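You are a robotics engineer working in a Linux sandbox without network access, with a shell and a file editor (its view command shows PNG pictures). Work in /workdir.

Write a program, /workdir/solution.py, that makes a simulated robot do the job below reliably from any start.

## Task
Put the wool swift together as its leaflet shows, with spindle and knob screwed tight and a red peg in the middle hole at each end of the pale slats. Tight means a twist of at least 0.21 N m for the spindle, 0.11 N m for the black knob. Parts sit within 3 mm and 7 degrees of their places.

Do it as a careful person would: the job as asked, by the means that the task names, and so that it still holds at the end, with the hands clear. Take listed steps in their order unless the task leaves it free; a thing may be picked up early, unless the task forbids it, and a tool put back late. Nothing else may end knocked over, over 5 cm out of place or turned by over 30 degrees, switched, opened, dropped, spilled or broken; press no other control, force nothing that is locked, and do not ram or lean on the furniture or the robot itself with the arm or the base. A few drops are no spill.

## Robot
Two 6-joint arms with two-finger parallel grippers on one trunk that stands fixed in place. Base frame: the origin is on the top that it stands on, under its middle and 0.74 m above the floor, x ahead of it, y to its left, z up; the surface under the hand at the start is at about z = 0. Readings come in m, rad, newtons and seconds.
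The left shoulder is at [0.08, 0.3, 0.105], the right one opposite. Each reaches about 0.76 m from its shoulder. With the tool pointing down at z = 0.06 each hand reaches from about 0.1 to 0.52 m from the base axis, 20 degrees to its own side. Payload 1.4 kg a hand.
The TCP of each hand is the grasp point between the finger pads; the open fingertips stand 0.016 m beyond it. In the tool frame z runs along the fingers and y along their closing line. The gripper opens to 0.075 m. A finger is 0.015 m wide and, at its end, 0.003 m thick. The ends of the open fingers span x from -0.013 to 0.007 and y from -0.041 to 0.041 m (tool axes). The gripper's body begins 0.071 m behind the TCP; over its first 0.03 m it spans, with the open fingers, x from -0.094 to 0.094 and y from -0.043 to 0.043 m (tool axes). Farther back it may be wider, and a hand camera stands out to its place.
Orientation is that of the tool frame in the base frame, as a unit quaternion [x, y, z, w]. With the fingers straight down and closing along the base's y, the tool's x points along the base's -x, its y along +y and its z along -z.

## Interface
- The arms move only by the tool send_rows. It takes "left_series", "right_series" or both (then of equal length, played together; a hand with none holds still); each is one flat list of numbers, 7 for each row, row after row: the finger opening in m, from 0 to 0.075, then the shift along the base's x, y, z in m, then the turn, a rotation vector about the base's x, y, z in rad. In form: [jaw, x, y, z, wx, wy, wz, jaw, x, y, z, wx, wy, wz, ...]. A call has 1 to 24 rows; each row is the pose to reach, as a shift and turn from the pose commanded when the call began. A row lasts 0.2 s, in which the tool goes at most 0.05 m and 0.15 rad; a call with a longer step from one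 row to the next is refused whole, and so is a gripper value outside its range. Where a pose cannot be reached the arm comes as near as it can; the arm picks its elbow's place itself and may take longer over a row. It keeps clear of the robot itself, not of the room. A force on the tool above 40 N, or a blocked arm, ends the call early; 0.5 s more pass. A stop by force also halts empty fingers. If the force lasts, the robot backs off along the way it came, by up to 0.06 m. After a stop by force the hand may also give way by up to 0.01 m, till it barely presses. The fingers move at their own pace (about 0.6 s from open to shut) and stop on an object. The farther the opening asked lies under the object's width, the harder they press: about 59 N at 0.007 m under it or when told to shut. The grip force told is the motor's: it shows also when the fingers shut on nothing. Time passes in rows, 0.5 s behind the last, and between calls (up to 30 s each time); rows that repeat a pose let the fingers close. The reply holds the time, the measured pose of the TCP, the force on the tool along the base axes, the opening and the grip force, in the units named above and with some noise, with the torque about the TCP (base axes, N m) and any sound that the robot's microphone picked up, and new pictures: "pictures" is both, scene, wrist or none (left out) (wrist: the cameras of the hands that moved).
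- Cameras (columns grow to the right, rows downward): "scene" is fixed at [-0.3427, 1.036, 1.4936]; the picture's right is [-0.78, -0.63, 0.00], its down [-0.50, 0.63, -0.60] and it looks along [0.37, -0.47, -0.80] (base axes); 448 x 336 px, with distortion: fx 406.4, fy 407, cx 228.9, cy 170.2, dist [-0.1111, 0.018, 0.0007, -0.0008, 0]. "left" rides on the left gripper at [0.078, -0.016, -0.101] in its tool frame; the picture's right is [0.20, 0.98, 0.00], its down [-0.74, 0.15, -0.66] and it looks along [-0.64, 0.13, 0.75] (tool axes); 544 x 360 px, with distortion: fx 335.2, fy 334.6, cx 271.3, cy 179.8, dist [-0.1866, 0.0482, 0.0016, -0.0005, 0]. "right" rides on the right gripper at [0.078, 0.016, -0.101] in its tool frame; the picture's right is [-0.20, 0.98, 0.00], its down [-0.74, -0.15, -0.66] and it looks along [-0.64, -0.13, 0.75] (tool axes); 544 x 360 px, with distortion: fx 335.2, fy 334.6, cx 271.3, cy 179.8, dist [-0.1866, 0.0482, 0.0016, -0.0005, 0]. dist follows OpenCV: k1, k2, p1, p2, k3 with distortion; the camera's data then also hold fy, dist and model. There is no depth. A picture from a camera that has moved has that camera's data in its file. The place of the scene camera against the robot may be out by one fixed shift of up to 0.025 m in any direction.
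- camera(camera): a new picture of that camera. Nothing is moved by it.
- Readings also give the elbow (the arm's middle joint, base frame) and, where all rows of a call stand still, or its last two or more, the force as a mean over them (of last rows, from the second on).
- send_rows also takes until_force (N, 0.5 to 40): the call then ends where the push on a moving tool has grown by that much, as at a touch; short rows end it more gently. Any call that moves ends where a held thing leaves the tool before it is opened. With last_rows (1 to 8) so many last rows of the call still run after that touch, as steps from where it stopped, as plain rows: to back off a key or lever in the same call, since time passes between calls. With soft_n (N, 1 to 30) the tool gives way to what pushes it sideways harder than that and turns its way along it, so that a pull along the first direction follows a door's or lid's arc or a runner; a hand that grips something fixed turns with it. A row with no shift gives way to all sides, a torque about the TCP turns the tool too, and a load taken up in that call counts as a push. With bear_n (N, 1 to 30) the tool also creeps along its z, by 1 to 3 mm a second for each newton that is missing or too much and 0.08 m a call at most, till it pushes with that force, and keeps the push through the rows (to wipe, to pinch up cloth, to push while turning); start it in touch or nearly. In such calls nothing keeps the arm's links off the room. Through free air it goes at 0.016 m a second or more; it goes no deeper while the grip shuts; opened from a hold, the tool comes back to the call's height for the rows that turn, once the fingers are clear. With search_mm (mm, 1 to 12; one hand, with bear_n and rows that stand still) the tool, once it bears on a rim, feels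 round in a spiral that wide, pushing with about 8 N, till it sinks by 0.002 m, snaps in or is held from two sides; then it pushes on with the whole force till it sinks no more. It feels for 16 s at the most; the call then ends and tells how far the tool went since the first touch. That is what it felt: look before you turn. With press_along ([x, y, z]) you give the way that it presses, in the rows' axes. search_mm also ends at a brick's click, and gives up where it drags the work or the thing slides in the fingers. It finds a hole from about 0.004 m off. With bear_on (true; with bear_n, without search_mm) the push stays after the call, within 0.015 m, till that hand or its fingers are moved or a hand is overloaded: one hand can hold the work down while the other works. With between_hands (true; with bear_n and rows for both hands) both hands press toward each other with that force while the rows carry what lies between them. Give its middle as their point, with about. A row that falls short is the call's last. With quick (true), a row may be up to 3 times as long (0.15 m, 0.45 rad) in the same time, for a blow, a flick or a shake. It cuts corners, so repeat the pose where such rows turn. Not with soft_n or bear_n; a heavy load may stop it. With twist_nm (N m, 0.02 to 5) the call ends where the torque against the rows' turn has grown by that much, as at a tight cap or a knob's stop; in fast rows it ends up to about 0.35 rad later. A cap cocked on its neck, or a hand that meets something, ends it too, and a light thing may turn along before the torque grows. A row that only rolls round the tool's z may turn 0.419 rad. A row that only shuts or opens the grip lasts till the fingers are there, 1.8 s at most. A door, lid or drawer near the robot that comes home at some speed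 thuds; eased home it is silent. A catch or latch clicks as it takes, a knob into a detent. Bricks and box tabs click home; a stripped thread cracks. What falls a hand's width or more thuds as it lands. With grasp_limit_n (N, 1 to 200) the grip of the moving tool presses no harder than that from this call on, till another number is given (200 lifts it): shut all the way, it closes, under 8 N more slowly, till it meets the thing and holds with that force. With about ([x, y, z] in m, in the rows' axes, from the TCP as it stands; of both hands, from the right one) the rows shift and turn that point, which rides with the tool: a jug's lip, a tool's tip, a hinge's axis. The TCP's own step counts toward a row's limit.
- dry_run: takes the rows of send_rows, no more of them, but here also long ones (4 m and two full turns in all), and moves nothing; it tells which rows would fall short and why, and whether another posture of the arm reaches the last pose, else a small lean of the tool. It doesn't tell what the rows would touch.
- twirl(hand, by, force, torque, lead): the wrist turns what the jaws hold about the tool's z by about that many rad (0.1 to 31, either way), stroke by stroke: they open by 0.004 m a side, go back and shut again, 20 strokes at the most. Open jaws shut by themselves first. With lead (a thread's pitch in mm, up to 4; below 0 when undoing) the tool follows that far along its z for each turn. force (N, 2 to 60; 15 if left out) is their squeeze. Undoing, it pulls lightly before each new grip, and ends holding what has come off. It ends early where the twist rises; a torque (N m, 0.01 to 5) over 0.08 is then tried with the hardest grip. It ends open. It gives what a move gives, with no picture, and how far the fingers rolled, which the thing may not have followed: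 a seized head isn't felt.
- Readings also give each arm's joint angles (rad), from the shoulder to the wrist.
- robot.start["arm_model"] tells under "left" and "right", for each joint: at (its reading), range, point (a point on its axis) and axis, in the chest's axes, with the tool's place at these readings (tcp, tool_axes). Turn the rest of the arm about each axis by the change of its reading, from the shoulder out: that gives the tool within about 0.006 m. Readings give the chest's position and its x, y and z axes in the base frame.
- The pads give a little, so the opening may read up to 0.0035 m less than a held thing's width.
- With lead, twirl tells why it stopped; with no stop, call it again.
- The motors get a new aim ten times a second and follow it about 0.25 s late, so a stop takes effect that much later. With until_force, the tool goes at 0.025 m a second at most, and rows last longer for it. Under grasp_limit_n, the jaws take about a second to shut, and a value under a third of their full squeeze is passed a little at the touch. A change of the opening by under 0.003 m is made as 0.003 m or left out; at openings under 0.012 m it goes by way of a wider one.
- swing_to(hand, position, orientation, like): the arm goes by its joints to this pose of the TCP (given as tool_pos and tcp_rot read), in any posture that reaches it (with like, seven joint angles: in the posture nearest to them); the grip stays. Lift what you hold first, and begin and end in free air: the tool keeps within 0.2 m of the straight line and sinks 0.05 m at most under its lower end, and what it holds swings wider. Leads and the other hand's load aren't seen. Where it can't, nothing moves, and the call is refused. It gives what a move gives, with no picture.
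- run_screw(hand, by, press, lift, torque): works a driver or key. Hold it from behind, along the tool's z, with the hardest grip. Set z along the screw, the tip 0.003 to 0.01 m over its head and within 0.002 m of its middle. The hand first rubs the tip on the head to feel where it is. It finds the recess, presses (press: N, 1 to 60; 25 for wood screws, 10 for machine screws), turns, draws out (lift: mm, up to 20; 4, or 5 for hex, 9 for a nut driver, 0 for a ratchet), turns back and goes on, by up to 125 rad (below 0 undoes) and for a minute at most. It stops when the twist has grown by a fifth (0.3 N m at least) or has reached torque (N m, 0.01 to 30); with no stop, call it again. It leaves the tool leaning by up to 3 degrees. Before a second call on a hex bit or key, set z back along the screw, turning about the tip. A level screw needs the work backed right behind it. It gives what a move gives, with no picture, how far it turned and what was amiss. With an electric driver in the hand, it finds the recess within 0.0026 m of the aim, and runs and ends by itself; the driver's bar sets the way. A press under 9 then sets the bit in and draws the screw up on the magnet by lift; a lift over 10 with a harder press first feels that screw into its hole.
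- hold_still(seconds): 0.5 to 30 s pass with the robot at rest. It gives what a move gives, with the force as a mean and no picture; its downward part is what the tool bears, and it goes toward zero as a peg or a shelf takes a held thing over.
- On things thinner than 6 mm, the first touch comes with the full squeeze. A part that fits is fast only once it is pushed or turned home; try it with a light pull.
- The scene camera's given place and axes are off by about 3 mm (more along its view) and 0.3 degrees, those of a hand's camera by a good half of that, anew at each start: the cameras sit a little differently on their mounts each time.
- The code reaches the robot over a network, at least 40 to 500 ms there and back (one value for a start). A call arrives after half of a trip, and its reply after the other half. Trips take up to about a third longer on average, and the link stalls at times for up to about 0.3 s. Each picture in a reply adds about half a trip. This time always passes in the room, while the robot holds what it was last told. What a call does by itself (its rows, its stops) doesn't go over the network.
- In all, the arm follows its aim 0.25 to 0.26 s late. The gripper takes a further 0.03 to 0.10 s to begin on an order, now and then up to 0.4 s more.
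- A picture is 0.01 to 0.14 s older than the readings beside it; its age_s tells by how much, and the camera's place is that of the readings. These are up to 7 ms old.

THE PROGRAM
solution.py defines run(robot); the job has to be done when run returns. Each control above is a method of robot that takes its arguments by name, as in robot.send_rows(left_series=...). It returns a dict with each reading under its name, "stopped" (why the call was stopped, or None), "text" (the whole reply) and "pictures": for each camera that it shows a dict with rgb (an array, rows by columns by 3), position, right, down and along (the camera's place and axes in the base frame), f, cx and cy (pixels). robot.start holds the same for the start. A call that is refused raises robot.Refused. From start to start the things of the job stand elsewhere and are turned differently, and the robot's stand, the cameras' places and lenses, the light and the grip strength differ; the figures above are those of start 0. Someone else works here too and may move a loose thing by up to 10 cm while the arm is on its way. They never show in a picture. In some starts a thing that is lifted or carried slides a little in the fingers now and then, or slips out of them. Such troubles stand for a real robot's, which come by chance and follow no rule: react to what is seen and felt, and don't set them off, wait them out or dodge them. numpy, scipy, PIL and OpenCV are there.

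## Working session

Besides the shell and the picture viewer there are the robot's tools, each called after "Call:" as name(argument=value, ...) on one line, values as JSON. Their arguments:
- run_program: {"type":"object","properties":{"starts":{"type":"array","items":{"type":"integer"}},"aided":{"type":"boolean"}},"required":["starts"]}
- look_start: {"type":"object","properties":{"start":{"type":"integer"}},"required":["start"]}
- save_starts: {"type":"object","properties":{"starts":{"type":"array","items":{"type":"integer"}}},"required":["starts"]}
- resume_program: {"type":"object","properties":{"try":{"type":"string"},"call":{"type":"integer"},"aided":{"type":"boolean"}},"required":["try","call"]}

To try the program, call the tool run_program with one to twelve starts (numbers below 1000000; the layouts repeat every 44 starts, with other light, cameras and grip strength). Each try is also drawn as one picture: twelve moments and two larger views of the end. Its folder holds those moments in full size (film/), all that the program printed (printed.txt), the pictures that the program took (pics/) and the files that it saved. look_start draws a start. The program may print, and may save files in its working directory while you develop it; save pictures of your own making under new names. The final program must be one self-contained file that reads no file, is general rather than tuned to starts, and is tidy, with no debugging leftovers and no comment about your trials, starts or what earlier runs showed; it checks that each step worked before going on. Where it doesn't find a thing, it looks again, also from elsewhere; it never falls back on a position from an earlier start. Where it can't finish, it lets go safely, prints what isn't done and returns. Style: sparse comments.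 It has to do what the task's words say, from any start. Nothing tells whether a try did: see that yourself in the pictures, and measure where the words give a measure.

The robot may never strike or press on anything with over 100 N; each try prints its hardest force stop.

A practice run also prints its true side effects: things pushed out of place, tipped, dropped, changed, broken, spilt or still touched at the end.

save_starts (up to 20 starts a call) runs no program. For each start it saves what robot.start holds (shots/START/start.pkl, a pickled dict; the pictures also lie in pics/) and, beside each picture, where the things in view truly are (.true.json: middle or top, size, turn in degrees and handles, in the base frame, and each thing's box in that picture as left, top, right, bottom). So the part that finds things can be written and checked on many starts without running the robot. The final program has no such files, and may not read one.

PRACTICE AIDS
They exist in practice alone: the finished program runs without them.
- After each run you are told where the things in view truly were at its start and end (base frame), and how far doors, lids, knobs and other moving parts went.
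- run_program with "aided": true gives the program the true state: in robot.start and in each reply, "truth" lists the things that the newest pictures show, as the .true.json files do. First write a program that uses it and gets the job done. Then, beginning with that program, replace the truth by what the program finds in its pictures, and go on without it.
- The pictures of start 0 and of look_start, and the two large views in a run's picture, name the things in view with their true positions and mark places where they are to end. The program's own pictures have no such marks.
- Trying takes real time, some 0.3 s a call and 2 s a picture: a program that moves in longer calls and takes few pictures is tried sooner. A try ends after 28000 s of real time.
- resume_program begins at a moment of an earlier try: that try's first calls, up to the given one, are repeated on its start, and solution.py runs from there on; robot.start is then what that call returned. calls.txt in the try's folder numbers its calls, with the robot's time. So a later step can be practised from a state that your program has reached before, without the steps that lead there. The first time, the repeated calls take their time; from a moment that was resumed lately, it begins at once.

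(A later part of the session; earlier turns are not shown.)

```bash
cd /workdir && cat src/07z_site.py src/08_motion.py
```

```text
# ---------------------------------------------------------------- where the swift is built

# A part's place on its anchor; the height above it where the two meet; how closely to aim there,
# in mm and degrees of heading; and its play once it is in.
Seat = namedtuple("Seat", "anchor local depth aim play")
# The height above its seat where a screwed part first rests, where to grip it, and the torque to read.
Thread = namedtuple("Thread", "length grip torque")
THREADS = {SPINDLE: Thread(0.005, 0.041, 0.42), KNOB: Thread(0.008, 0.027, 0.25)}
LEAD = 0.00125 / (2 * np.pi)
BEARING = 15
RELAY = 5
TRIES = 9


def leaflet_order(world):
    """The parts that go onto the base slat, each with its seat."""
    def seat(anchor, x, z, yaw, depth, aim, play):
        return Seat(anchor, flat(x * MM, 0, yaw * DEG, z * MM), depth * MM, aim,
                    np.r_[0.35 * MM, 0.35 * MM, 0.25 * MM, np.array(play) * DEG])

    holes = [seat(slat, x, 2, 0, 16, (0.6, 8), (1, 1, 0)) for slat in (world.lower, world.upper) for x in (122, -122)]
    return {world.cross: seat(world.base, 0, 0, 90, 9, (0.4, 0.6), (0.1, 0.1, 0.9)),
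            world.spindle: seat(world.base, 0, 3, 0, 15, (0.6, 8), (0.3, 0.3, 0)),
            world.discs[0]: seat(world.spindle, 0, 41, 0, 47, (0.7, 8), (0.3, 0.3, 0)),
            world.lower: seat(world.spindle, 0, 50, 45, 38, (0.7, 2), (1.5, 1.5, 6)),
            world.upper: seat(world.lower, 0, 0, 90, 29, (0.7, 1), (0.4, 0.4, 0.9)),
            world.discs[1]: seat(world.spindle, 0, 68, 0, 20, (0.7, 8), (0.7, 0.7, 0)),
            world.knob: seat(world.spindle, 0, 78, 0, 10, (0.6, 8), (0.3, 0.3, 0)),
            **dict(zip(world.pegs, holes))}


def laid_out(world, site):
    """The poses of all parts of a swift whose base slat lies at the site."""
    poses = {world.base: site}
    for body, seat in leaflet_order(world).items():
        poses[body] = poses[seat.anchor] @ seat.local
    return poses


def seatings(world, body, T, seat, gone=(), ghost=()):
    """The ratings for fitting a part; the knob has to be held from above for its first turn."""
    places = ratings(world, body, T, HOVER + (seat.depth if seat else HOVER), gone, ghost)
    for costs, tools, _ in places:
        costs[(tools[:, 2, 2] > -0.9) & (body.shape is KNOB)] = np.inf
    return places


def distance_map(space, z):
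    """A function from places to how far the nearest obstacle is at some height."""
    distances = space.distance(TABLE[::2, ::2] + Z * z, space.boxes + GUARDED.placed())
    return lambda P: ndimage.map_coordinates(distances, np.moveaxis((P - TABLE[0, 0])[..., :2] / (2 * CELL), -1, 0),
                                             order=1, mode="nearest")


def spokes(sites, yaw, length):
    """Points along a slat, for many sites given as x, y and heading."""
    along = np.c_[np.cos(sites[:, 2] + yaw), np.sin(sites[:, 2] + yaw), np.zeros(len(sites))]
    return (sites * (1, 1, 0))[:, None] + np.linspace(-1, 1, 17)[:, None] * (length / 2 - 0.01) * along[:, None]


def in_the_way(world, sites, margin=0.042):
    """For each small part on the table, whether it lies too near a swift at each of the sites."""
    dark = np.hstack([spokes(sites, yaw, 0.28) for yaw in (0, np.pi / 2)])
    both = np.hstack([dark] + [spokes(sites, yaw * np.pi / 4, 0.34) for yaw in (1, 3)])
    small = {world.spindle: dark, world.discs[0]: dark, world.discs[1]: both, world.knob: both}
    return {body: clearance(points * (1, 1, 0) + Z * 0.008, body.shape.placed(body.T), 0, 0.05).min(1) < margin
            for body, points in small.items() if body.known and body.parent is None}


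def rough_costs(world, sites):
    """A first rating of many sites, by the room round them and their distance from the arms."""
    crowded = in_the_way(world, sites)
    costs = RELAY * sum(crowded.values(), np.zeros(len(sites)))
    for gone, z, yaws, length in (([], 0.009, [0], 0.28), ([world.cross], 0.009, [2], 0.28),
                                  ([world.cross, world.lower, world.upper], 0.062, [1, 3], 0.34)):
        space = Space(world, world.arms[0], [world.base, *crowded, *gone], parked=True)
        distance = distance_map(space, z)
        room = np.min([distance(spokes(sites, yaw * np.pi / 4, length)).min(1) for yaw in yaws], 0) - 0.02
        costs += np.where(room < 0.006, np.inf, 4 * ramp(room, 0.035, 0.006) ** 2)
    near, far = np.sort([norm(sites[:, :2] - foot(side)[:2], axis=1) for side in SIDES.values()], 0)
    return costs + 40 * np.maximum(abs(near - 0.265) - 0.04, 0) + 10 * np.maximum(far - 0.38, 0)


def appraise(world, site, limit):
    """What it costs to build the swift at a site, step by step; it gives up beyond the limit."""
    poses, order, gone, ghost, total = laid_out(world, site), leaflet_order(world), [], [], 0
    for body, T in poses.items():
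        if body in order or norm(T - body.T) > 0.001:
            places = seatings(world, body, T, order.get(body), gone, ghost)
            cost = 2 * RELAY + min(rating[0].min() for rating in places)
            if body is world.pegs[0]:
                peg_picks = [ratings(world, peg, peg.T, LIFT, gone, ghost) for peg in world.pegs if peg.known]
            if body.shape is PEG:
                cost = min([cost] + [cheapest(holds(world, body, picks, places)) for picks in peg_picks])
            elif body.known:
                cost = min(cost, cheapest(holds(world, body, ratings(world, body, body.T, LIFT, gone, ghost), places)))
            total += min(cost, 50)
        ghost, gone = ghost + body.shape.placed(T), gone + [body] * (body.shape is not PEG)
        if body.shape in THREADS:
            thread = THREADS[body.shape]
            sweeps = [stroke(Space(world, arm, gone, ghost, True), T[:3, 3] + Z * (thread.grip + thread.length))
                      for arm in world.arms]
            total += 12 / (max(first - last for first, last in sweeps) + 0.2) - 3.6
        if total > limit:
            break
    return total


def choose_site(world):
    """The best place for the base slat; the discs are put in the order that suits it."""
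    grid = itertools.product(np.arange(0.16, 0.42, 0.0125), np.arange(-0.4, 0.5, 0.0125), np.arange(24) * np.pi / 24)
    sites = np.vstack([(*world.base.T[:2, 3], heading(world.base.T)), list(grid)])
    costs = []
    for _ in world.discs:
        costs.append(np.hstack([rough_costs(world, some) for some in np.array_split(sites, 6)]))
        world.discs.reverse()
    discs, swapped, costs = world.discs, np.argmin(costs, 0), np.min(costs, 0)
    best, left = (np.inf, world.base.T, discs), costs.copy()
    for _ in range(24):
        i = np.argmin(left)
        if left[i] + 8 >= best[0]:
            break
        world.discs = discs[::-1] if swapped[i] else discs
        cost = costs[i] + appraise(world, flat(*sites[i]), best[0] - costs[i])
        world.trace.append((sites[i], costs[i], cost))  # dev
        best = min(best, (cost, flat(*sites[i]), world.discs), key=lambda entry: entry[0])
        apart = norm(sites[:, :2] - sites[i, :2], axis=1) / 0.05 + abs(wrap(sites[:, 2] - sites[i, 2], np.pi)) / 0.6
        left += 6 * ramp(apart, 1.5, 0.5)
    world.discs = best[2]
    return best[1]


def takings(world, body):
    """The ratings for taking a part from where it is; a held one has only the grasp that it is in."""
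    if not body.held:
        return ratings(world, body, body.T, clearing(world, body))
    used = np.r_[np.zeros(len(grasps(body.shape)), bool), True]
    return [(np.where(used & (arm is body.parent), 0, np.inf), used, used) for arm in world.arms]


def free_spots(world, shape, release, maps, rated):
    """Places all over the table for a part to be let go at, and a first cost: by room, and by the arms' reach."""
    upright = len(shape.flanks) and abs(release[2, 2]) > 0.99
    spots = np.array([flat(*spot) for spot in itertools.product(
        np.arange(0.1, 0.5, 0.02), np.arange(-0.56, 0.6, 0.02), np.arange(1 if upright else 12) * np.pi / 6)])
    balls = shape.balls[::max(len(shape.balls) // 10, 1)]
    P = np.array([apply(spot @ release, balls[:, :3]) for spot in spots])
    room = (np.min([distance(P) for distance in maps], 0) - balls[:, 3]).min(1)
    costs = np.where(room < 0.014, np.inf, 3 * ramp(room, 0.045, 0.014))
    awkward = [25 * np.maximum(abs(norm(spots[:, :2, 3] - foot(arm.side)[:2], axis=1) - 0.31) - 0.09, 0)
               for arm in world.arms]
    for rating in rated:
        costs += np.min([min(cost.min(), 9) + extra for (cost, _, _), extra in zip(rating, awkward)], 0)
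    return spots, costs


def stopover(world, body, site, height=0.0):
    """A free place on the table from which a part can go on to its seat: the cost, and the way to just over it."""
    poses, order, shape = laid_out(world, site), leaflet_order(world), body.shape
    parts = [part for part in poses if part.shape is not PEG or part is body]
    earlier = [part for part in parts[:parts.index(body)] if not part.seat]
    ghost = [box for part in earlier for box in part.shape.placed(poses[part])]
    picks = takings(world, body)
    places = seatings(world, body, poses[body], order.get(body), earlier, ghost)
    space = Space(world, world.arms[0], [body], [box for part in parts for box in part.shape.placed(poses[part])], True)
    maps, options = [distance_map(space, z) for z in (0.008, 0.06)], []
    toppled = body.T[2, 2] < 0.9 < shape.rests[0][2, 2]
    releases = shape.rests + shape.tips if toppled or shape is PEG else shape.rests[:1]
    for release in sorted(releases, key=lambda release: -shape.settled(release)[2, 2]):
        rest, goals = shape.settled(release), places
        if toppled and rest[2, 2] < body.T[2, 2] - 0.3:
            break
        spots, costs = free_spots(world, shape, release, maps, (picks, places))
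        costs += 6 * any(release is tip for tip in shape.tips)
        wanted = 15 if len(shape.flanks) and abs(release[2, 2]) > 0.99 else 40
        for i in np.argsort(costs + world.rng.uniform(0, 1.5, len(spots)))[:5 * wanted]:
            if np.isinf(costs[i]) or not wanted:
                break
            puts = ratings(world, body, raised(spots[i] @ release, height))
            ways = holds(world, body, picks, puts)
            if ways or toppled:
                regrasps = ratings(world, body, spots[i] @ rest, LIFT, earlier, ghost)
                onward = cheapest(holds(world, body, regrasps, goals))
                cost = min(onward, 70 - 10 * rest[2, 2]) + costs[i] / 2
                options += [(way.cost + cost, way) for way in ways[:1]]
                wanted -= bool(ways)
                if toppled:
                    # Such a place serves in turn as a goal for the ways of lying that are worse.
                    places = [(np.minimum(place[0], put[0] + onward + RELAY), *place[1:])
                              for place, put in zip(places, puts)]
    return min(options, key=lambda option: option[0], default=(np.inf, None))


def open_seats(world, shape):
    """The seats that a part of this shape could be in by now."""
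    return [seat for part, seat in leaflet_order(world).items()
            if part.shape is shape and (seat.anchor.seat or seat.anchor is world.base)]


def clearing(world, body):
    """How far a part has to be lifted to come free."""
    offsets = [((inv(seat.anchor.T @ seat.local) @ body.T)[:3, 3], seat.depth)
               for seat in open_seats(world, body.shape)]
    return max([LIFT] + [depth + HOVER - offset[2] for offset, depth in offsets
                         if norm(offset[:2]) < 0.005 and offset[2] > -0.005])


def handle(world, swings):
    """The best hold on a peg for taking the pale slats through some swings, that peg and its shifts."""
    ways = []
    for peg in (peg for peg in world.pegs if peg.seat):
        shifts = np.array([pose((swing @ peg.T - peg.T)[:3, 3]) for swing in swings])
        rated = ratings(world, peg, peg.T, 0)
        for hold in holds(world, peg, rated, rated):
            q = hold.arm.solve(shifts @ hold.pick)
            space = Space(world, hold.arm, [world.lower, world.upper, peg], parked=True)
            if hold.arm.leeway(q).min() > 0.08 and space.room(q, hand_balls(hold.arm.side, hold.gap)).min() > 0.003:
                ways.append((hold, peg, shifts))
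    if not ways:
        raise Blocked("neither hand can swing the pale slats")
    return min(ways, key=lambda way: way[0].cost)
# ---------------------------------------------------------------- moving

class Driver:
    """Sends the arms along paths of true postures, leading each joint by what its friction holds back."""

    SAG = np.array([0, 6, 2, 0, 0, 0]) * MM
    DRAG = np.array([7, 14, 13, 12, 11, 11]) * MM
    STIFFNESS = np.array([80, 80, 80, 10, 10, 10])

    def __init__(self, robot, world):
        self.robot, self.world = robot, world
        for arm in world.arms:
            arm.jaw, arm.drag = 0.075, self.DRAG.copy()
            arm.doubt = np.tile(np.diag([0.0, 0.003 ** 2]), (6, 1, 1))
            self.relax(arm)

    def call(self, name, **options):
        try:
            reply = getattr(self.robot, name)(**options)
        except self.robot.Refused as refusal:
            raise Trouble("the robot refused a move: %s" % refusal) from None
        self.world.read(reply)
        return reply

    def look(self, arm):
        picture = self.robot.camera(camera=arm.name)["pictures"][arm.name]
        return self.world.develop(arm, picture)

    def aims(self, arm, postures, push=0.0):
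        """The commands that take the joints through some postures, and how far each ran since it turned."""
        aims, run, last = [], np.zeros(6), arm.q
        for posture, push in zip(postures, np.broadcast_to(push, len(postures))):
            step = posture - arm.bend(posture - arm.posture + arm.q) - last
            step *= abs(step) > 0.001
            run, last = step + run * (run * step >= 0), last + step
            bearing = push and push * jacobian(arm.side, last, forward(arm.side, last)[:3, 3])[2] / self.STIFFNESS
            aims.append(np.clip(last - self.SAG + arm.drag * np.sign(run) - bearing, LOW + 0.03, HIGH - 0.03))
        return aims, run

    def send(self, aims, **options):
        """Plays rows of commanded postures, for one arm or both; returns the reply and whether all ran."""
        paths = np.array([[arm.aim, *rows] for arm, rows in aims.items()]).transpose(1, 0, 2)
        rows, pace = [], 0.3 if options.get("quick") else 0.8
        for a, b in zip(paths, paths[1:]):
            n = int(max(self.strides(arm.side, *ends) for arm, *ends in zip(aims, a, b)) * pace) + 1
            rows += list(np.linspace(a, b, n + 1)[1:])
        for first in range(0, len(rows), 24):
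            series = {}
            for arm, path in zip(aims, np.array(rows[first:first + 24]).transpose(1, 0, 2)):
                start, arm.aim = forward(arm.side, arm.aim), path[-1]
                series[arm.name + "_series"] = [
                    float(v) for T in forward(arm.side, path)
                    for v in (arm.jaw, *(T - start)[:3, 3], *rotvec(T[:3, :3] @ start[:3, :3].T))]
            reply = self.call("send_rows", **series, **options)
            if reply["stopped"] or "out of reach" in reply["text"]:
                for arm in aims:
                    self.relax(arm)
                return reply, False
        return reply, True

    @staticmethod
    def strides(side, a, b):
        """How many rows a straight joint move takes at a brisk pace."""
        T = forward(side, np.linspace(a, b, 9))
        turns = norm(rotvec(T[1:, :3, :3] @ T[:-1, :3, :3].transpose(0, 2, 1)), axis=1)
        return 8 * max(norm(np.diff(T[:, :3, 3], axis=0), axis=1).max() / 0.038, turns.max() / 0.115)

    def relax(self, arm):
        """Takes the command to be where the arm rests, when it is not known."""
        arm.aim = arm.q - self.SAG
        arm.doubt[:, 0, 0] += 0.015 ** 2

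    def follow(self, paths, touching=False, push=0.0, **options):
        """Moves along rows of postures; in the air it learns from where the joints come to rest."""
        plans = {arm: self.aims(arm, path, push) for arm, path in paths.items()}
        before = {arm: arm.q for arm in paths}
        reply, done = self.send({arm: aims + aims[-1:] for arm, (aims, _) in plans.items()}, **options)
        if not done:
            raise Stopped(reply["stopped"] or "a pose was out of reach")
        for arm, (aims, run) in plans.items():
            way = np.sign(run) * (abs(run) > 0.009)
            miss = arm.q - (aims[-1] + self.SAG - arm.drag * way)
            if not touching:
                gone = min(norm(arm.q - before[arm]), 1)
                P = arm.doubt + np.diag([0.0007 ** 2 + 0.012 ** 2 * gone, 0.003 ** 2 * gone])
                H = np.c_[abs(way), -way]
                PH = np.einsum("nij,nj->ni", P, H)
                K = PH / ((PH * H).sum(1) + 0.0025 ** 2 + (0.004 * gone) ** 2)[:, None]
                arm.doubt = P - K[:, :, None] * PH[:, None]
                arm.aim = arm.aim + K[:, 0] * miss
                arm.drag = np.clip(arm.drag + K[:, 1] * miss, 0.003, 0.03)
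        return reply

    def paced(self, sides, corners, speed=1.0):
        """Rows along straight joint moves, easing in and out of each, for one or more arms at once."""
        rows = []
        for a, b in zip(corners, corners[1:]):
            n = int(max(map(self.strides, sides, a, b)) / speed) + 2
            pace = np.minimum(np.minimum(np.arange(n) + 1, n - np.arange(n)) / 2, 1)
            rows += [np.add(a, t * np.subtract(b, a)) for t in np.cumsum(pace) / pace.sum()]
        return np.array(rows).transpose(1, 0, 2)

    def swing(self, goals):
        arms = list(goals)
        rows = self.paced([arm.side for arm in arms], [[arm.posture for arm in arms], list(goals.values())])
        self.follow(dict(zip(arms, rows)))

    def balls(self, arm):
        balls = hand_balls(arm.side, arm.gap if arm.load else max(arm.gap, arm.jaw))
        if arm.load:
            held = arm.load.shape.balls
            balls = np.vstack([balls, np.c_[apply(arm.load.local, held[:, :3]), held[:, 3]]])
        return balls

    def posture(self, arm, T):
        q = arm.solve(T)
        if np.min(arm.leeway(q)) < 0:
            raise Trouble("the %s hand cannot reach that far" % arm.name)
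        return q

    def travel(self, arm, goal):
        """Goes round the obstacles to a posture."""
        corners = Space(self.world, arm, [arm.load]).route(goal, self.balls(arm), self.world.rng)
        self.follow({arm: self.paced([arm.side], [[q] for q in corners], 0.8 if arm.load else 1)[0]})

    def straight(self, arm, T, step):
        shift, spin = (T - arm.T)[:3, 3], rotvec(T[:3, :3] @ arm.T[:3, :3].T)
        n = int(max(norm(shift) / step, norm(spin) / step / 4)) + 1
        return self.posture(arm, np.array([pose(arm.T[:3, 3] + shift * t, turn(spin * t) @ arm.T[:3, :3])
                                           for t in np.r_[np.arange(1, n), n - 0.25, n] / n]))

    def line(self, arm, T, step=0.012, **options):
        return self.follow({arm: self.straight(arm, T, step)}, **options)

    def jaws(self, arm, opening):
        arm.jaw = float(np.clip(opening, 0, 0.075))
        self.send({arm: [arm.aim]})
```

```bash
cd /workdir && cat src/09_skills.py
```

```text
# ---------------------------------------------------------------- looking about

def lookout(arm, way, azimuth):
    """A high posture in which the hand camera looks down; azimuth counts outward, in degrees."""
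    return np.array([azimuth * DEG * arm.side, -0.35, 0.05, -0.1, -0.6 * way * arm.side, 1.57 * way * arm.side])


class Scout:
    """Finds the parts and keeps track of them."""

    def __init__(self, robot):
        self.world = World(robot.start)
        self.driver = Driver(robot, self.world)

    def note(self, *words):
        pass

    def look(self, arm):
        """Takes a picture and follows up what has left its place; returns the things seen."""
        world = self.world
        view = self.view = self.driver.look(arm)
        seen = world.observe(view)
        lost, kept = ({body.root() for body in bodies if not body.root().parent} for bodies in (view.missed, seen))
        if len(lost - kept) > max(len(kept), 1):
            seen.update(world.distrust(view, seen))
            self.note("distrust", len(lost), len(seen))
        for body in list(view.missed):
            pivots = body is world.base and world.cross.seat or body is world.lower and body.seat or body.held
            loose = body.parent is None and body is not world.leaflet
            if body not in seen and (pivots and respin(world, body, view) or loose and refind(world, body, [view])):
                self.note("followed", body.name, body.T[:3, 3] * 1000)
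                seen.update(world.observe(view, seen))
        return seen

    def survey(self):
        world, driver = self.world, self.driver
        for arm in world.arms:
            world.gauge(world.develop(arm, driver.robot.start["pictures"][arm.name]))
        driver.swing({arm: arm.solve(pose(arm.T[:3, 3] + Z * 0.035, downward(0, 0.12))) for arm in world.arms})
        driver.swing({arm: np.array([0, 0, 0, -0.15, 0, 0]) for arm in world.arms})
        views = []
        for stations in zip([(-1, 20), (-1, -15), (1, 50), (1, 20), (1, -12), (1, -40)],
                            [(-1, -15), (-1, 20), (1, -40), (1, -12), (1, 20), (1, 65)]):
            for arm in world.arms:
                arm.jaw = 0.004
            driver.swing({arm: lookout(arm, *station) for arm, station in zip(world.arms, stations)})
            views += [driver.look(arm) for arm in world.arms]
            if len(views) == 2:
                for view in views:
                    world.gauge(view)
        for arm in world.arms:
            arm.table_tone = np.median([view.table for view in views if view.arm is arm], 0)
        find_all(world, views)
        world.heights = survey_clutter(world, views)
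        world.tidy()
        for body in world.bodies():
            body.missed = False
        for body in (world.block, world.base, *leaflet_order(world)):
            if not body.known and body.shape is not PEG:
                with contextlib.suppress(Trouble):
                    self.locate(body)

    def park(self, arm):
        if abs(arm.posture - rest_posture(arm)).max() > 0.2:
            self.driver.travel(arm, rest_posture(arm))

    def watch(self, arm, point, distance=0.26, but=(), unlike=()):
        """Takes the camera to where it sees a point, from another side than before; returns its line of sight."""
        options = vantages(self.world, arm, point, distance, but)
        options.sort(key=lambda option: option[0] + sum(2 * ramp(option[2] @ sight, 0.7, 1) for sight in unlike))
        for _, posture, sight in options[:3]:
            try:
                arm.jaw = 0.075
                self.driver.travel(arm, posture)
                self.note("watch", arm.name, _, sight, norm(arm.camera.T[:3, 3] - point))
                return sight
            except Blocked:
                continue

    def inspect(self, point, distance, but=(), unlike=()):
        """Looks at a point with the nearer free hand; returns the line of sight and what was seen."""
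        for arm in sorted(self.world.arms, key=lambda arm: norm(point - foot(arm.side))):
            if not arm.load:
                if not self.world.other(arm).load:
                    self.park(self.world.other(arm))
                sight = self.watch(arm, point, distance, but, unlike)
                if sight is not None:
                    return sight, self.look(arm)
        return None, {}

    def locate(self, body):
        """Looks for a part round where it last was, then all over the table; a closer look has to bear it out."""
        world, views, sights = self.world, [], []
        last = body.T[:3, 3] * (1, 1, 0)
        near = last[:2] if last.any() else None
        spots = [last] * 3 * bool(last.any()) + sorted(
            (np.array([x, y, 0]) for x in (0.15, 0.42) for y in np.arange(-0.55, 0.7, 0.2)),
            key=lambda spot: norm(spot - (last if last.any() else world.block.T[:3, 3])))
        places = [(world.block, hole) for hole in {PEG: BLOCK_PEGS, SPINDLE: [BLOCK_SPINDLE]}.get(body.shape, [])]
        places += [(seat.anchor, raised(seat.local, height))
                   for seat in open_seats(world, body.shape) for height in (0, 0.005, 0.009)]

        def search(spot, distance, unlike, near, reach):
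            sight, _ = self.inspect(spot, distance, [body], unlike)
            if sight is not None:
                body.known = False
                sights.append(sight)
                views.append(self.view)
                find_fitted(world, body, places, views[-2:])
                find(world, [body], views[-2:], near, reach, True)
                self.note("search", body.name, body.known, body.T[:3, 3] * 1000, body.T[2, :3], [round(v[0], 1) for v in world.verdicts[:5]])
            return body.known

        body.known = False
        for spot in spots:
            if search(spot, 0.34, sights * (spot is last), near, 9):
                middle = body.shape.middle(body.T)
                if search(middle, 0.22, sights[-1:], middle[:2], 0.08):
                    if body is world.block:
                        find_pegs(world, views)
                    world.observe(views[-1])
                    if not body.missed:
                        return
                    body.known = False
        raise Trouble("the %s is nowhere to be seen" % body.name)


# ---------------------------------------------------------------- handling parts

class Fitter(Scout):
    """Picks parts up, puts them down, fits them and screws them in."""

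    def grip(self, body, hold):
        """Closes a hand on a part, steering by its own camera."""
        world, driver, arm = self.world, self.driver, hold.arm
        grasp, planned = inv(body.T) @ hold.pick, body.T
        self.park(world.other(arm))
        arm.jaw = hold.gap
        driver.travel(arm, driver.posture(arm, hold.pick @ pose(-Z * BACK)))
        for back in (0.006, 0):
            self.look(arm)
            if body.missed or displaced(body.T, planned):
                raise Trouble("the %s is not where it was" % body.name)
            if back:
                self.check_grasp(arm, body, body.T @ grasp)
            driver.line(arm, body.T @ grasp @ pose(-Z * back))
        for _ in range(2):
            self.note("settle", (arm.T - body.T @ grasp)[:3, 3] * 1000)
            if (abs(arm.T - body.T @ grasp)[:3, 3] > np.array([1.5, 1.5, 0.7]) * MM).any():
                driver.line(arm, body.T @ grasp)
        arm.hold = hold
        driver.jaws(arm, 0)
        self.note("grip", arm.gap, hold.grasp.width)
        if not self.gripping(arm):
            raise Trouble("the fingers missed the %s" % body.name)

    def check_grasp(self, arm, body, tool):
        """Makes sure from close by that a part lies the way up that was thought, with room for the fingers."""
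        world = self.world
        if body.parent is None and (body.shape is KNOB or not len(body.shape.flanks)):
            other_way = overturned(world, self.view, body)
            self.note("flip", body.name, np.array(world.flip))
            if other_way is not None:
                world.reinterpret(body, other_way)
                raise Trouble("the %s lies the other way up" % body.name)
        postures = self.driver.straight(arm, tool, 0.01)
        if Space(world, arm, [body]).room(postures, hand_balls(arm.side, arm.jaw), False, -0.01).min() < -0.001:
            raise Trouble("there is no room for the fingers at the %s" % body.name)

    @staticmethod
    def gripping(arm):
        return abs(arm.gap - arm.hold.grasp.width + 0.001) < 0.004

    def pick(self, body, hold):
        """Grips and lifts a part; the fingers centre it and turn it flat to their pads."""
        arm, lift = hold.arm, clearing(self.world, body)
        self.grip(body, hold)
        body.attach(arm)
        R, centre = body.local[:3, :3], apply(inv(body.local), (0, 0, 0.005))
        if len(body.shape.flanks):
            R, centre = between(R[:, 2], unit(R[:, 2] * (1, 0, 1))) @ R, centre * (0, 0, 1)
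        else:
            across = 1 + np.argmax(abs(R[1, 1:]))
            R, centre[across] = between(R[:, across], Y * np.sign(R[1, across])) @ R, 0.009 * (across == 2)
        slant = abs(rotvec(R @ body.local[:3, :3].T)[0])
        body.local = pose(apply(body.local, centre) * (1, 0, 1) - R @ centre, R)
        body.loosen(np.r_[0.7 * MM, 0.4 * MM, 0.5 * MM, max(DEG, 0.7 * slant), 2 * DEG, DEG], arm.T @ pose(Z * 0.005))
        arm.load, body.seat, body.handled = body, None, True
        self.driver.line(arm, raised(arm.T, lift))
        self.check_load(arm)

    def check_load(self, arm):
        """Makes sure that the part is still in the hand, and sees how it lies there."""
        if not self.gripping(arm):
            raise Trouble("the %s has slipped out of the fingers" % arm.load.name)
        arm.load.loosen(SLIDE / 6, arm.T)
        self.look(arm)
        if arm.load.missed:
            arm.load.loosen(SLIDE * 2, arm.T)
            self.look(arm)

    def carry(self, arm, T, height):
        """Takes the held part to some height over a pose; returns that pose, turned as the hold needs it."""
        body = arm.load
        T = min(spins(body.shape, T), key=lambda spin: norm(spin @ inv(body.local) - arm.hold.place))
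        self.driver.travel(arm, self.driver.posture(arm, raised(T, height) @ inv(body.local)))
        self.check_load(arm)
        return T

    def put(self, arm, T):
        """Sets the held part down on the table."""
        body, driver = arm.load, self.driver
        T = self.carry(arm, T, LIFT)
        if clearance(apply(T, body.shape.balls[:, :3]), self.world.boxes([body]), body.shape.balls[:, 3]).min() < 0:
            raise Trouble("something lies where the %s should go" % body.name)
        driver.line(arm, raised(T, 0.005) @ inv(body.local))
        for _ in range(2):
            if (body.T - T)[2, 3] > 0.001:
                driver.line(arm, raised(T, -0.0015) @ inv(body.local), 0.004, touching=True)
        self.let_go(arm)
        body.reset(None, body.shape.settled(pose(body.T[:3, 3], T[:3, :3])), ON_TABLE / 4)
        body.missed = body not in self.back_off(arm)

    def let_go(self, arm):
        self.driver.jaws(arm, arm.hold.parting)
        arm.load = None

    def back_off(self, arm):
        ways = [arm.T @ pose(-Z * BACK * share) for share in (1, 0.75, 0.5, 0.25, 0)]
        self.driver.line(arm, next((T for T in ways if arm.leeway(arm.solve(T)) > 0.04), arm.T))
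        return self.look(arm)

    def withdraw(self, arm):
        """Takes a hand, with what it holds, straight out from among things."""
        for _ in range(6):
            if Space(self.world, arm, [arm.load]).room(arm.posture[None], self.driver.balls(arm), False)[0] > 0.008:
                return
            ways = [raised(arm.T, 0.015)] + [arm.T @ pose(-Z * 0.015)] * (not arm.load)
            ways = [T for T in ways if arm.leeway(arm.solve(T)) > 0.03]
            if ways:
                with contextlib.suppress(Stopped):
                    self.driver.line(arm, ways[-1])

    def landing(self, arm, goal, point, tolerance, subsets):
        """The joint steps, by as few joints as are worth their scatter, that take a point to its goal."""
        at = apply(arm.T, point)
        J = jacobian(arm.side, arm.posture, at) / tolerance[:, None]
        error = np.r_[apply(goal, point) - at, rotvec(goal[:3, :3] @ arm.T[:3, :3].T)] / tolerance
        options = []
        for subset in subsets:
            step = np.zeros(6)
            step[subset] = np.linalg.lstsq(J[:, subset], error, rcond=None)[0]
            rest = norm(error - J @ step)
            options.append((rest ** 2 + (0.0015 * norm(J[:, subset])) ** 2, rest, step))
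        return min(options, key=lambda option: option[0])[1:]

    def align(self, arm, goal, tolerance, height, look):
        """Hovers where the shoulder alone will lower the held part to its goal; returns that step."""
        subsets = [[1, *more] for n in range(1, 6) for more in itertools.combinations((0, 2, 3, 4, 5), n)]
        fresh, point = False, arm.load.local[:3, 3]
        for attempt in range(10):
            rest, _ = self.landing(arm, goal(), point, tolerance, [[1]])
            if attempt == 0 or rest < 1 + 0.08 * attempt and not fresh:
                look()
                rest, _ = self.landing(arm, goal(), point, tolerance, [[1]])
                fresh = rest < 3
            self.note("align", attempt, round(rest, 2), (apply(forward(arm.side, arm.posture + _), point) - apply(inv(arm.stand) @ goal(), point)) * 1000, round(_[1] * 1000))
            if rest < 1 + 0.08 * attempt:
                break
            if norm(apply(goal(), point) - apply(arm.T, point)) > 0.03:
                raise Trouble("the %s is far from its place" % arm.load.name)
            step = self.landing(arm, goal(), point, tolerance, subsets)[1]
            hover = step[1] + height / jacobian(arm.side, arm.posture, apply(arm.T, point))[2, 1]
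            step[1] = hover if abs(hover) > 0.008 else 0
            run_up = np.array([0.02, 0.02, 0.03, 0.03, 0.025, 0.025]) * (step != 0)
            self.driver.follow({arm: [arm.posture + step - run_up * t for t in (1, 1, 0.5, 0.2, 0)]})
        return self.landing(arm, goal(), point, tolerance, [[1]])[1]

    def wiggle(self, arm, T, radius, spin):
        """Circles the hand round a pose that bears down, so that a part on a rim slips in."""
        rows = [pose(T[:3, 3] + (turn(Z * a) @ X) * radius * size, turn(Z * spin * size * np.sin(a / 2)) @ T[:3, :3])
                for a, size in zip(np.arange(21) * np.pi / 4, np.interp(np.arange(21), (0, 17, 20), (0.15, 1, 0)))]
        self.driver.follow({arm: self.driver.posture(arm, np.array(rows))}, touching=True)

    def sink(self, arm, tool, left):
        """Lowers the held part in short steps till nothing is left to go; False if it stays stuck."""
        step, stuck = 0.005, 0
        while left() > 0.0012:
            before = left()
            step = min(step, before + 0.002)
            self.driver.line(arm, tool(before - step), 0.004, touching=True)
            self.note("sink", (arm.T - tool(0))[:3, 3] * 1000, np.array(arm.force))
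            if before - left() > 0.4 * min(step, before):
                step = min(step * 1.6, 0.012)
                continue
            if left() < 0.0025 or stuck == 2:
                break
            step, stuck = 0.005, stuck + 1
            self.wiggle(arm, tool(left() - 0.003), 0.0015 * stuck + 0.0005, 0.03 * (not len(arm.load.shape.flanks)))
            self.note("wiggle", (arm.T - tool(0))[:3, 3] * 1000, np.array(arm.force))
        return left() < 0.0025

    def mate(self, arm, seat, rest):
        """Fits the held part into its seat, down to some height above it, while the other hand watches."""
        body, anchor, world, driver = arm.load, seat.anchor, self.world, self.driver
        depth = seat.depth - rest

        def tool(height):
            return anchor.T @ raised(seat.local, rest + height) @ inv(body.local)

        def offset():
            return (inv(anchor.T) @ body.T - seat.local)[:3, 3] - Z * rest

        def look():
            for eye in eyes:
                self.look(eye)
                self.note("seen", eye.name, offset() * 1000, np.sqrt(np.diag(world.covariance(body, anchor))[:3]) * 1000)
            if not self.gripping(arm):
                raise Trouble("the %s has slipped out of the fingers" % body.name)
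            if anchor.missed or world.base.missed or norm(offset()[:2]) > 0.03:
                raise Trouble("the %s is not where it was" % anchor.name)

        if anchor.missed or world.base.missed or displaced(arm.T, tool(offset()[2])):
            raise Trouble("the %s is not where it was" % anchor.name)
        tolerance = np.r_[np.ones(3) * seat.aim[0] * MM, np.array([1.5, 1.5, seat.aim[1]]) * DEG]
        # How a peg leans between the pads shows only from the side.
        sights = [unit(np.cross(arm.T[:3, 1], Z) * way - 0.6 * Z) for way in (-1, 1) if body.shape is PEG]
        for attempt in range(4):
            if attempt % 2 == 0:
                mouth = apply(anchor.T @ seat.local, Z * (seat.depth + 0.002))
                sight = self.watch(world.other(arm), mouth, but=[anchor, world.base, world.cross, world.spindle],
                                   unlike=sights)
                sights += [sight] * (sight is not None)
                eyes = [world.other(arm)] * (sight is not None) + [arm]
            driver.line(arm, tool(depth + 0.006))
            step = self.align(arm, lambda: tool(depth), tolerance, 0.005, look)
            driver.follow({arm: [arm.posture + step * t for t in (0.5, 1, 1.5)]}, touching=True)
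            self.note("entry", offset() * 1000, np.array(arm.force))
            self.sink(arm, tool, lambda: offset()[2])
            world.jostle()
            body.loosen(SLIDE / 6, arm.T)
            look()
            if offset()[2] < min(0.0025, 0.8 * depth) and norm(offset()[:2]) < min(0.009, depth) and not body.missed:
                return
            driver.line(arm, raised(arm.T, max(depth + 0.006 - offset()[2], 0.003)))
            body.loosen(SLIDE / 2, arm.T)
        raise Trouble("the %s does not go into its place" % body.name)

    def wind(self, arm, tools, push, **options):
        """Turns the hand through some poses, bearing down; False if the torque stops it."""
        try:
            self.driver.follow({arm: self.driver.posture(arm, tools)}, touching=True, push=push, **options)
        except Stopped as stop:
            if "torque" not in str(stop):
                raise
            return False
        return True

    def start_thread(self, arm, axis):
        """Gives the held part a first turn, as far as the hand can, so that it stays on when let go."""
        tools = about(axis, np.arange(1, 25) * -0.1, LEAD) @ arm.T
        q = arm.solve(tools)
        ok = arm.leeway(q) > 0.1
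        ok[ok] = Space(self.world, arm, [arm.load]).room(q[ok], hand_balls(arm.side, arm.hold.parting)) > 0.002
        tools = tools[np.cumprod(ok) > 0]
        self.note("start thread", len(tools))
        if len(tools):
            self.wind(arm, np.vstack([tools, tools[-1:]]), [5] * len(tools) + [0], twist_nm=0.2)

    def twist_on(self, arm, axis, span, torque, near, idle):
        """One clockwise stroke, in shorter steps as the torque rises over the idle readings; True once it is tight."""
        start, angle, step, strain = arm.T, 0, 0.08, 0
        while angle < span and strain < 2:
            end, watched = min(angle + step, span), {"twist_nm": 0.3} if step > 0.3 else {}
            angles = np.linspace(angle, end, int((end - angle) / 0.142) + 2)[1:]
            if self.wind(arm, about(axis, -angles, LEAD) @ start, BEARING, **watched):
                angle, share = end, (arm.torque[2] - min(np.median(idle), 0.15)) / torque
                idle += [arm.torque[2]] * (not near)
            else:
                angle, share, near = clockwise(start, arm.T), 0.65, True
            self.note("tighten", angle, clockwise(start, arm.T), arm.torque[2], arm.force[2], share)
            strain += 1 if share > 1 else 0.25 * (share > 0.7)
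            step = np.interp(share, (0.4, 0.65, 1), (0.3, 0.08, 0.03)) if near or share > 0.5 else span
        self.driver.follow({arm: [arm.posture]}, touching=True)
        return strain >= 2

    def screw(self, body, seat):
        """Screws a part that stands in its thread home and tight, stroke by stroke."""
        world, driver, thread, idle = self.world, self.driver, THREADS[body.shape], [0.1]

        def axis():
            return pose(apply(seat.anchor.T, seat.local[:3, 3]))

        def height():
            return (body.T - axis())[2, 3]

        def grip(yaw):
            return axis() @ pose(Z * (height() + thread.grip), downward(yaw))

        sweeps = {arm: stroke(Space(world, arm, parked=True), grip(0)[:3, 3]) for arm in world.arms}
        arm = max(sweeps, key=lambda arm: -np.diff(sweeps[arm])[0] - norm(axis()[:3, 3] - foot(arm.side)))
        first, last = sweeps[arm]
        if first - last < 0.6:
            raise Trouble("neither hand can turn the %s" % body.name)
        self.park(world.other(arm))
        arm.jaw = 0.056
        driver.travel(arm, driver.posture(arm, raised(grip(first), 0.003)))
        for _ in range(int(1.6 * thread.length / LEAD / (first - last)) + 6):
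            world.jostle()
            body.loosen(np.r_[0.2 * MM, 0.2 * MM, 0.4 * MM, 0.3 * DEG, 0.3 * DEG, 0])
            self.look(arm)
            self.note("stroke", first - last, (inv(seat.anchor.T) @ body.T - seat.local)[:3, 3] * 1000, (arm.T - grip(first))[:3, 3] * 1000, world.base.T[:2, 3] * 1000, heading(world.base.T) / DEG)
            if body.missed or displaced(arm.T, grip(first)):
                raise Trouble("the %s is not where it was" % body.name)
            if norm((arm.T - grip(first))[:3, 3]) > 0.002:
                driver.line(arm, grip(first))
            driver.jaws(arm, 0)
            if abs(arm.gap - 0.031) > 0.004:
                raise Trouble("the fingers missed the %s" % body.name)
            before = arm.T
            tight = self.twist_on(arm, axis(), first - last, thread.torque, height() < 0.0013, idle)
            turned = clockwise(before, arm.T)
            self.note("  turned", turned, np.array(arm.torque), np.array(arm.force))
            body.local = raised(body.local, -turned * LEAD)
            driver.jaws(arm, 0.056)
            if tight:
                world.jostle()
                self.withdraw(arm)
                return
            yaws = np.linspace(first - turned, first, 12)[1:]
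            driver.follow({arm: driver.posture(arm, np.array([grip(yaw) for yaw in yaws]))}, quick=True)
        raise Trouble("the %s does not get tight" % body.name)
```

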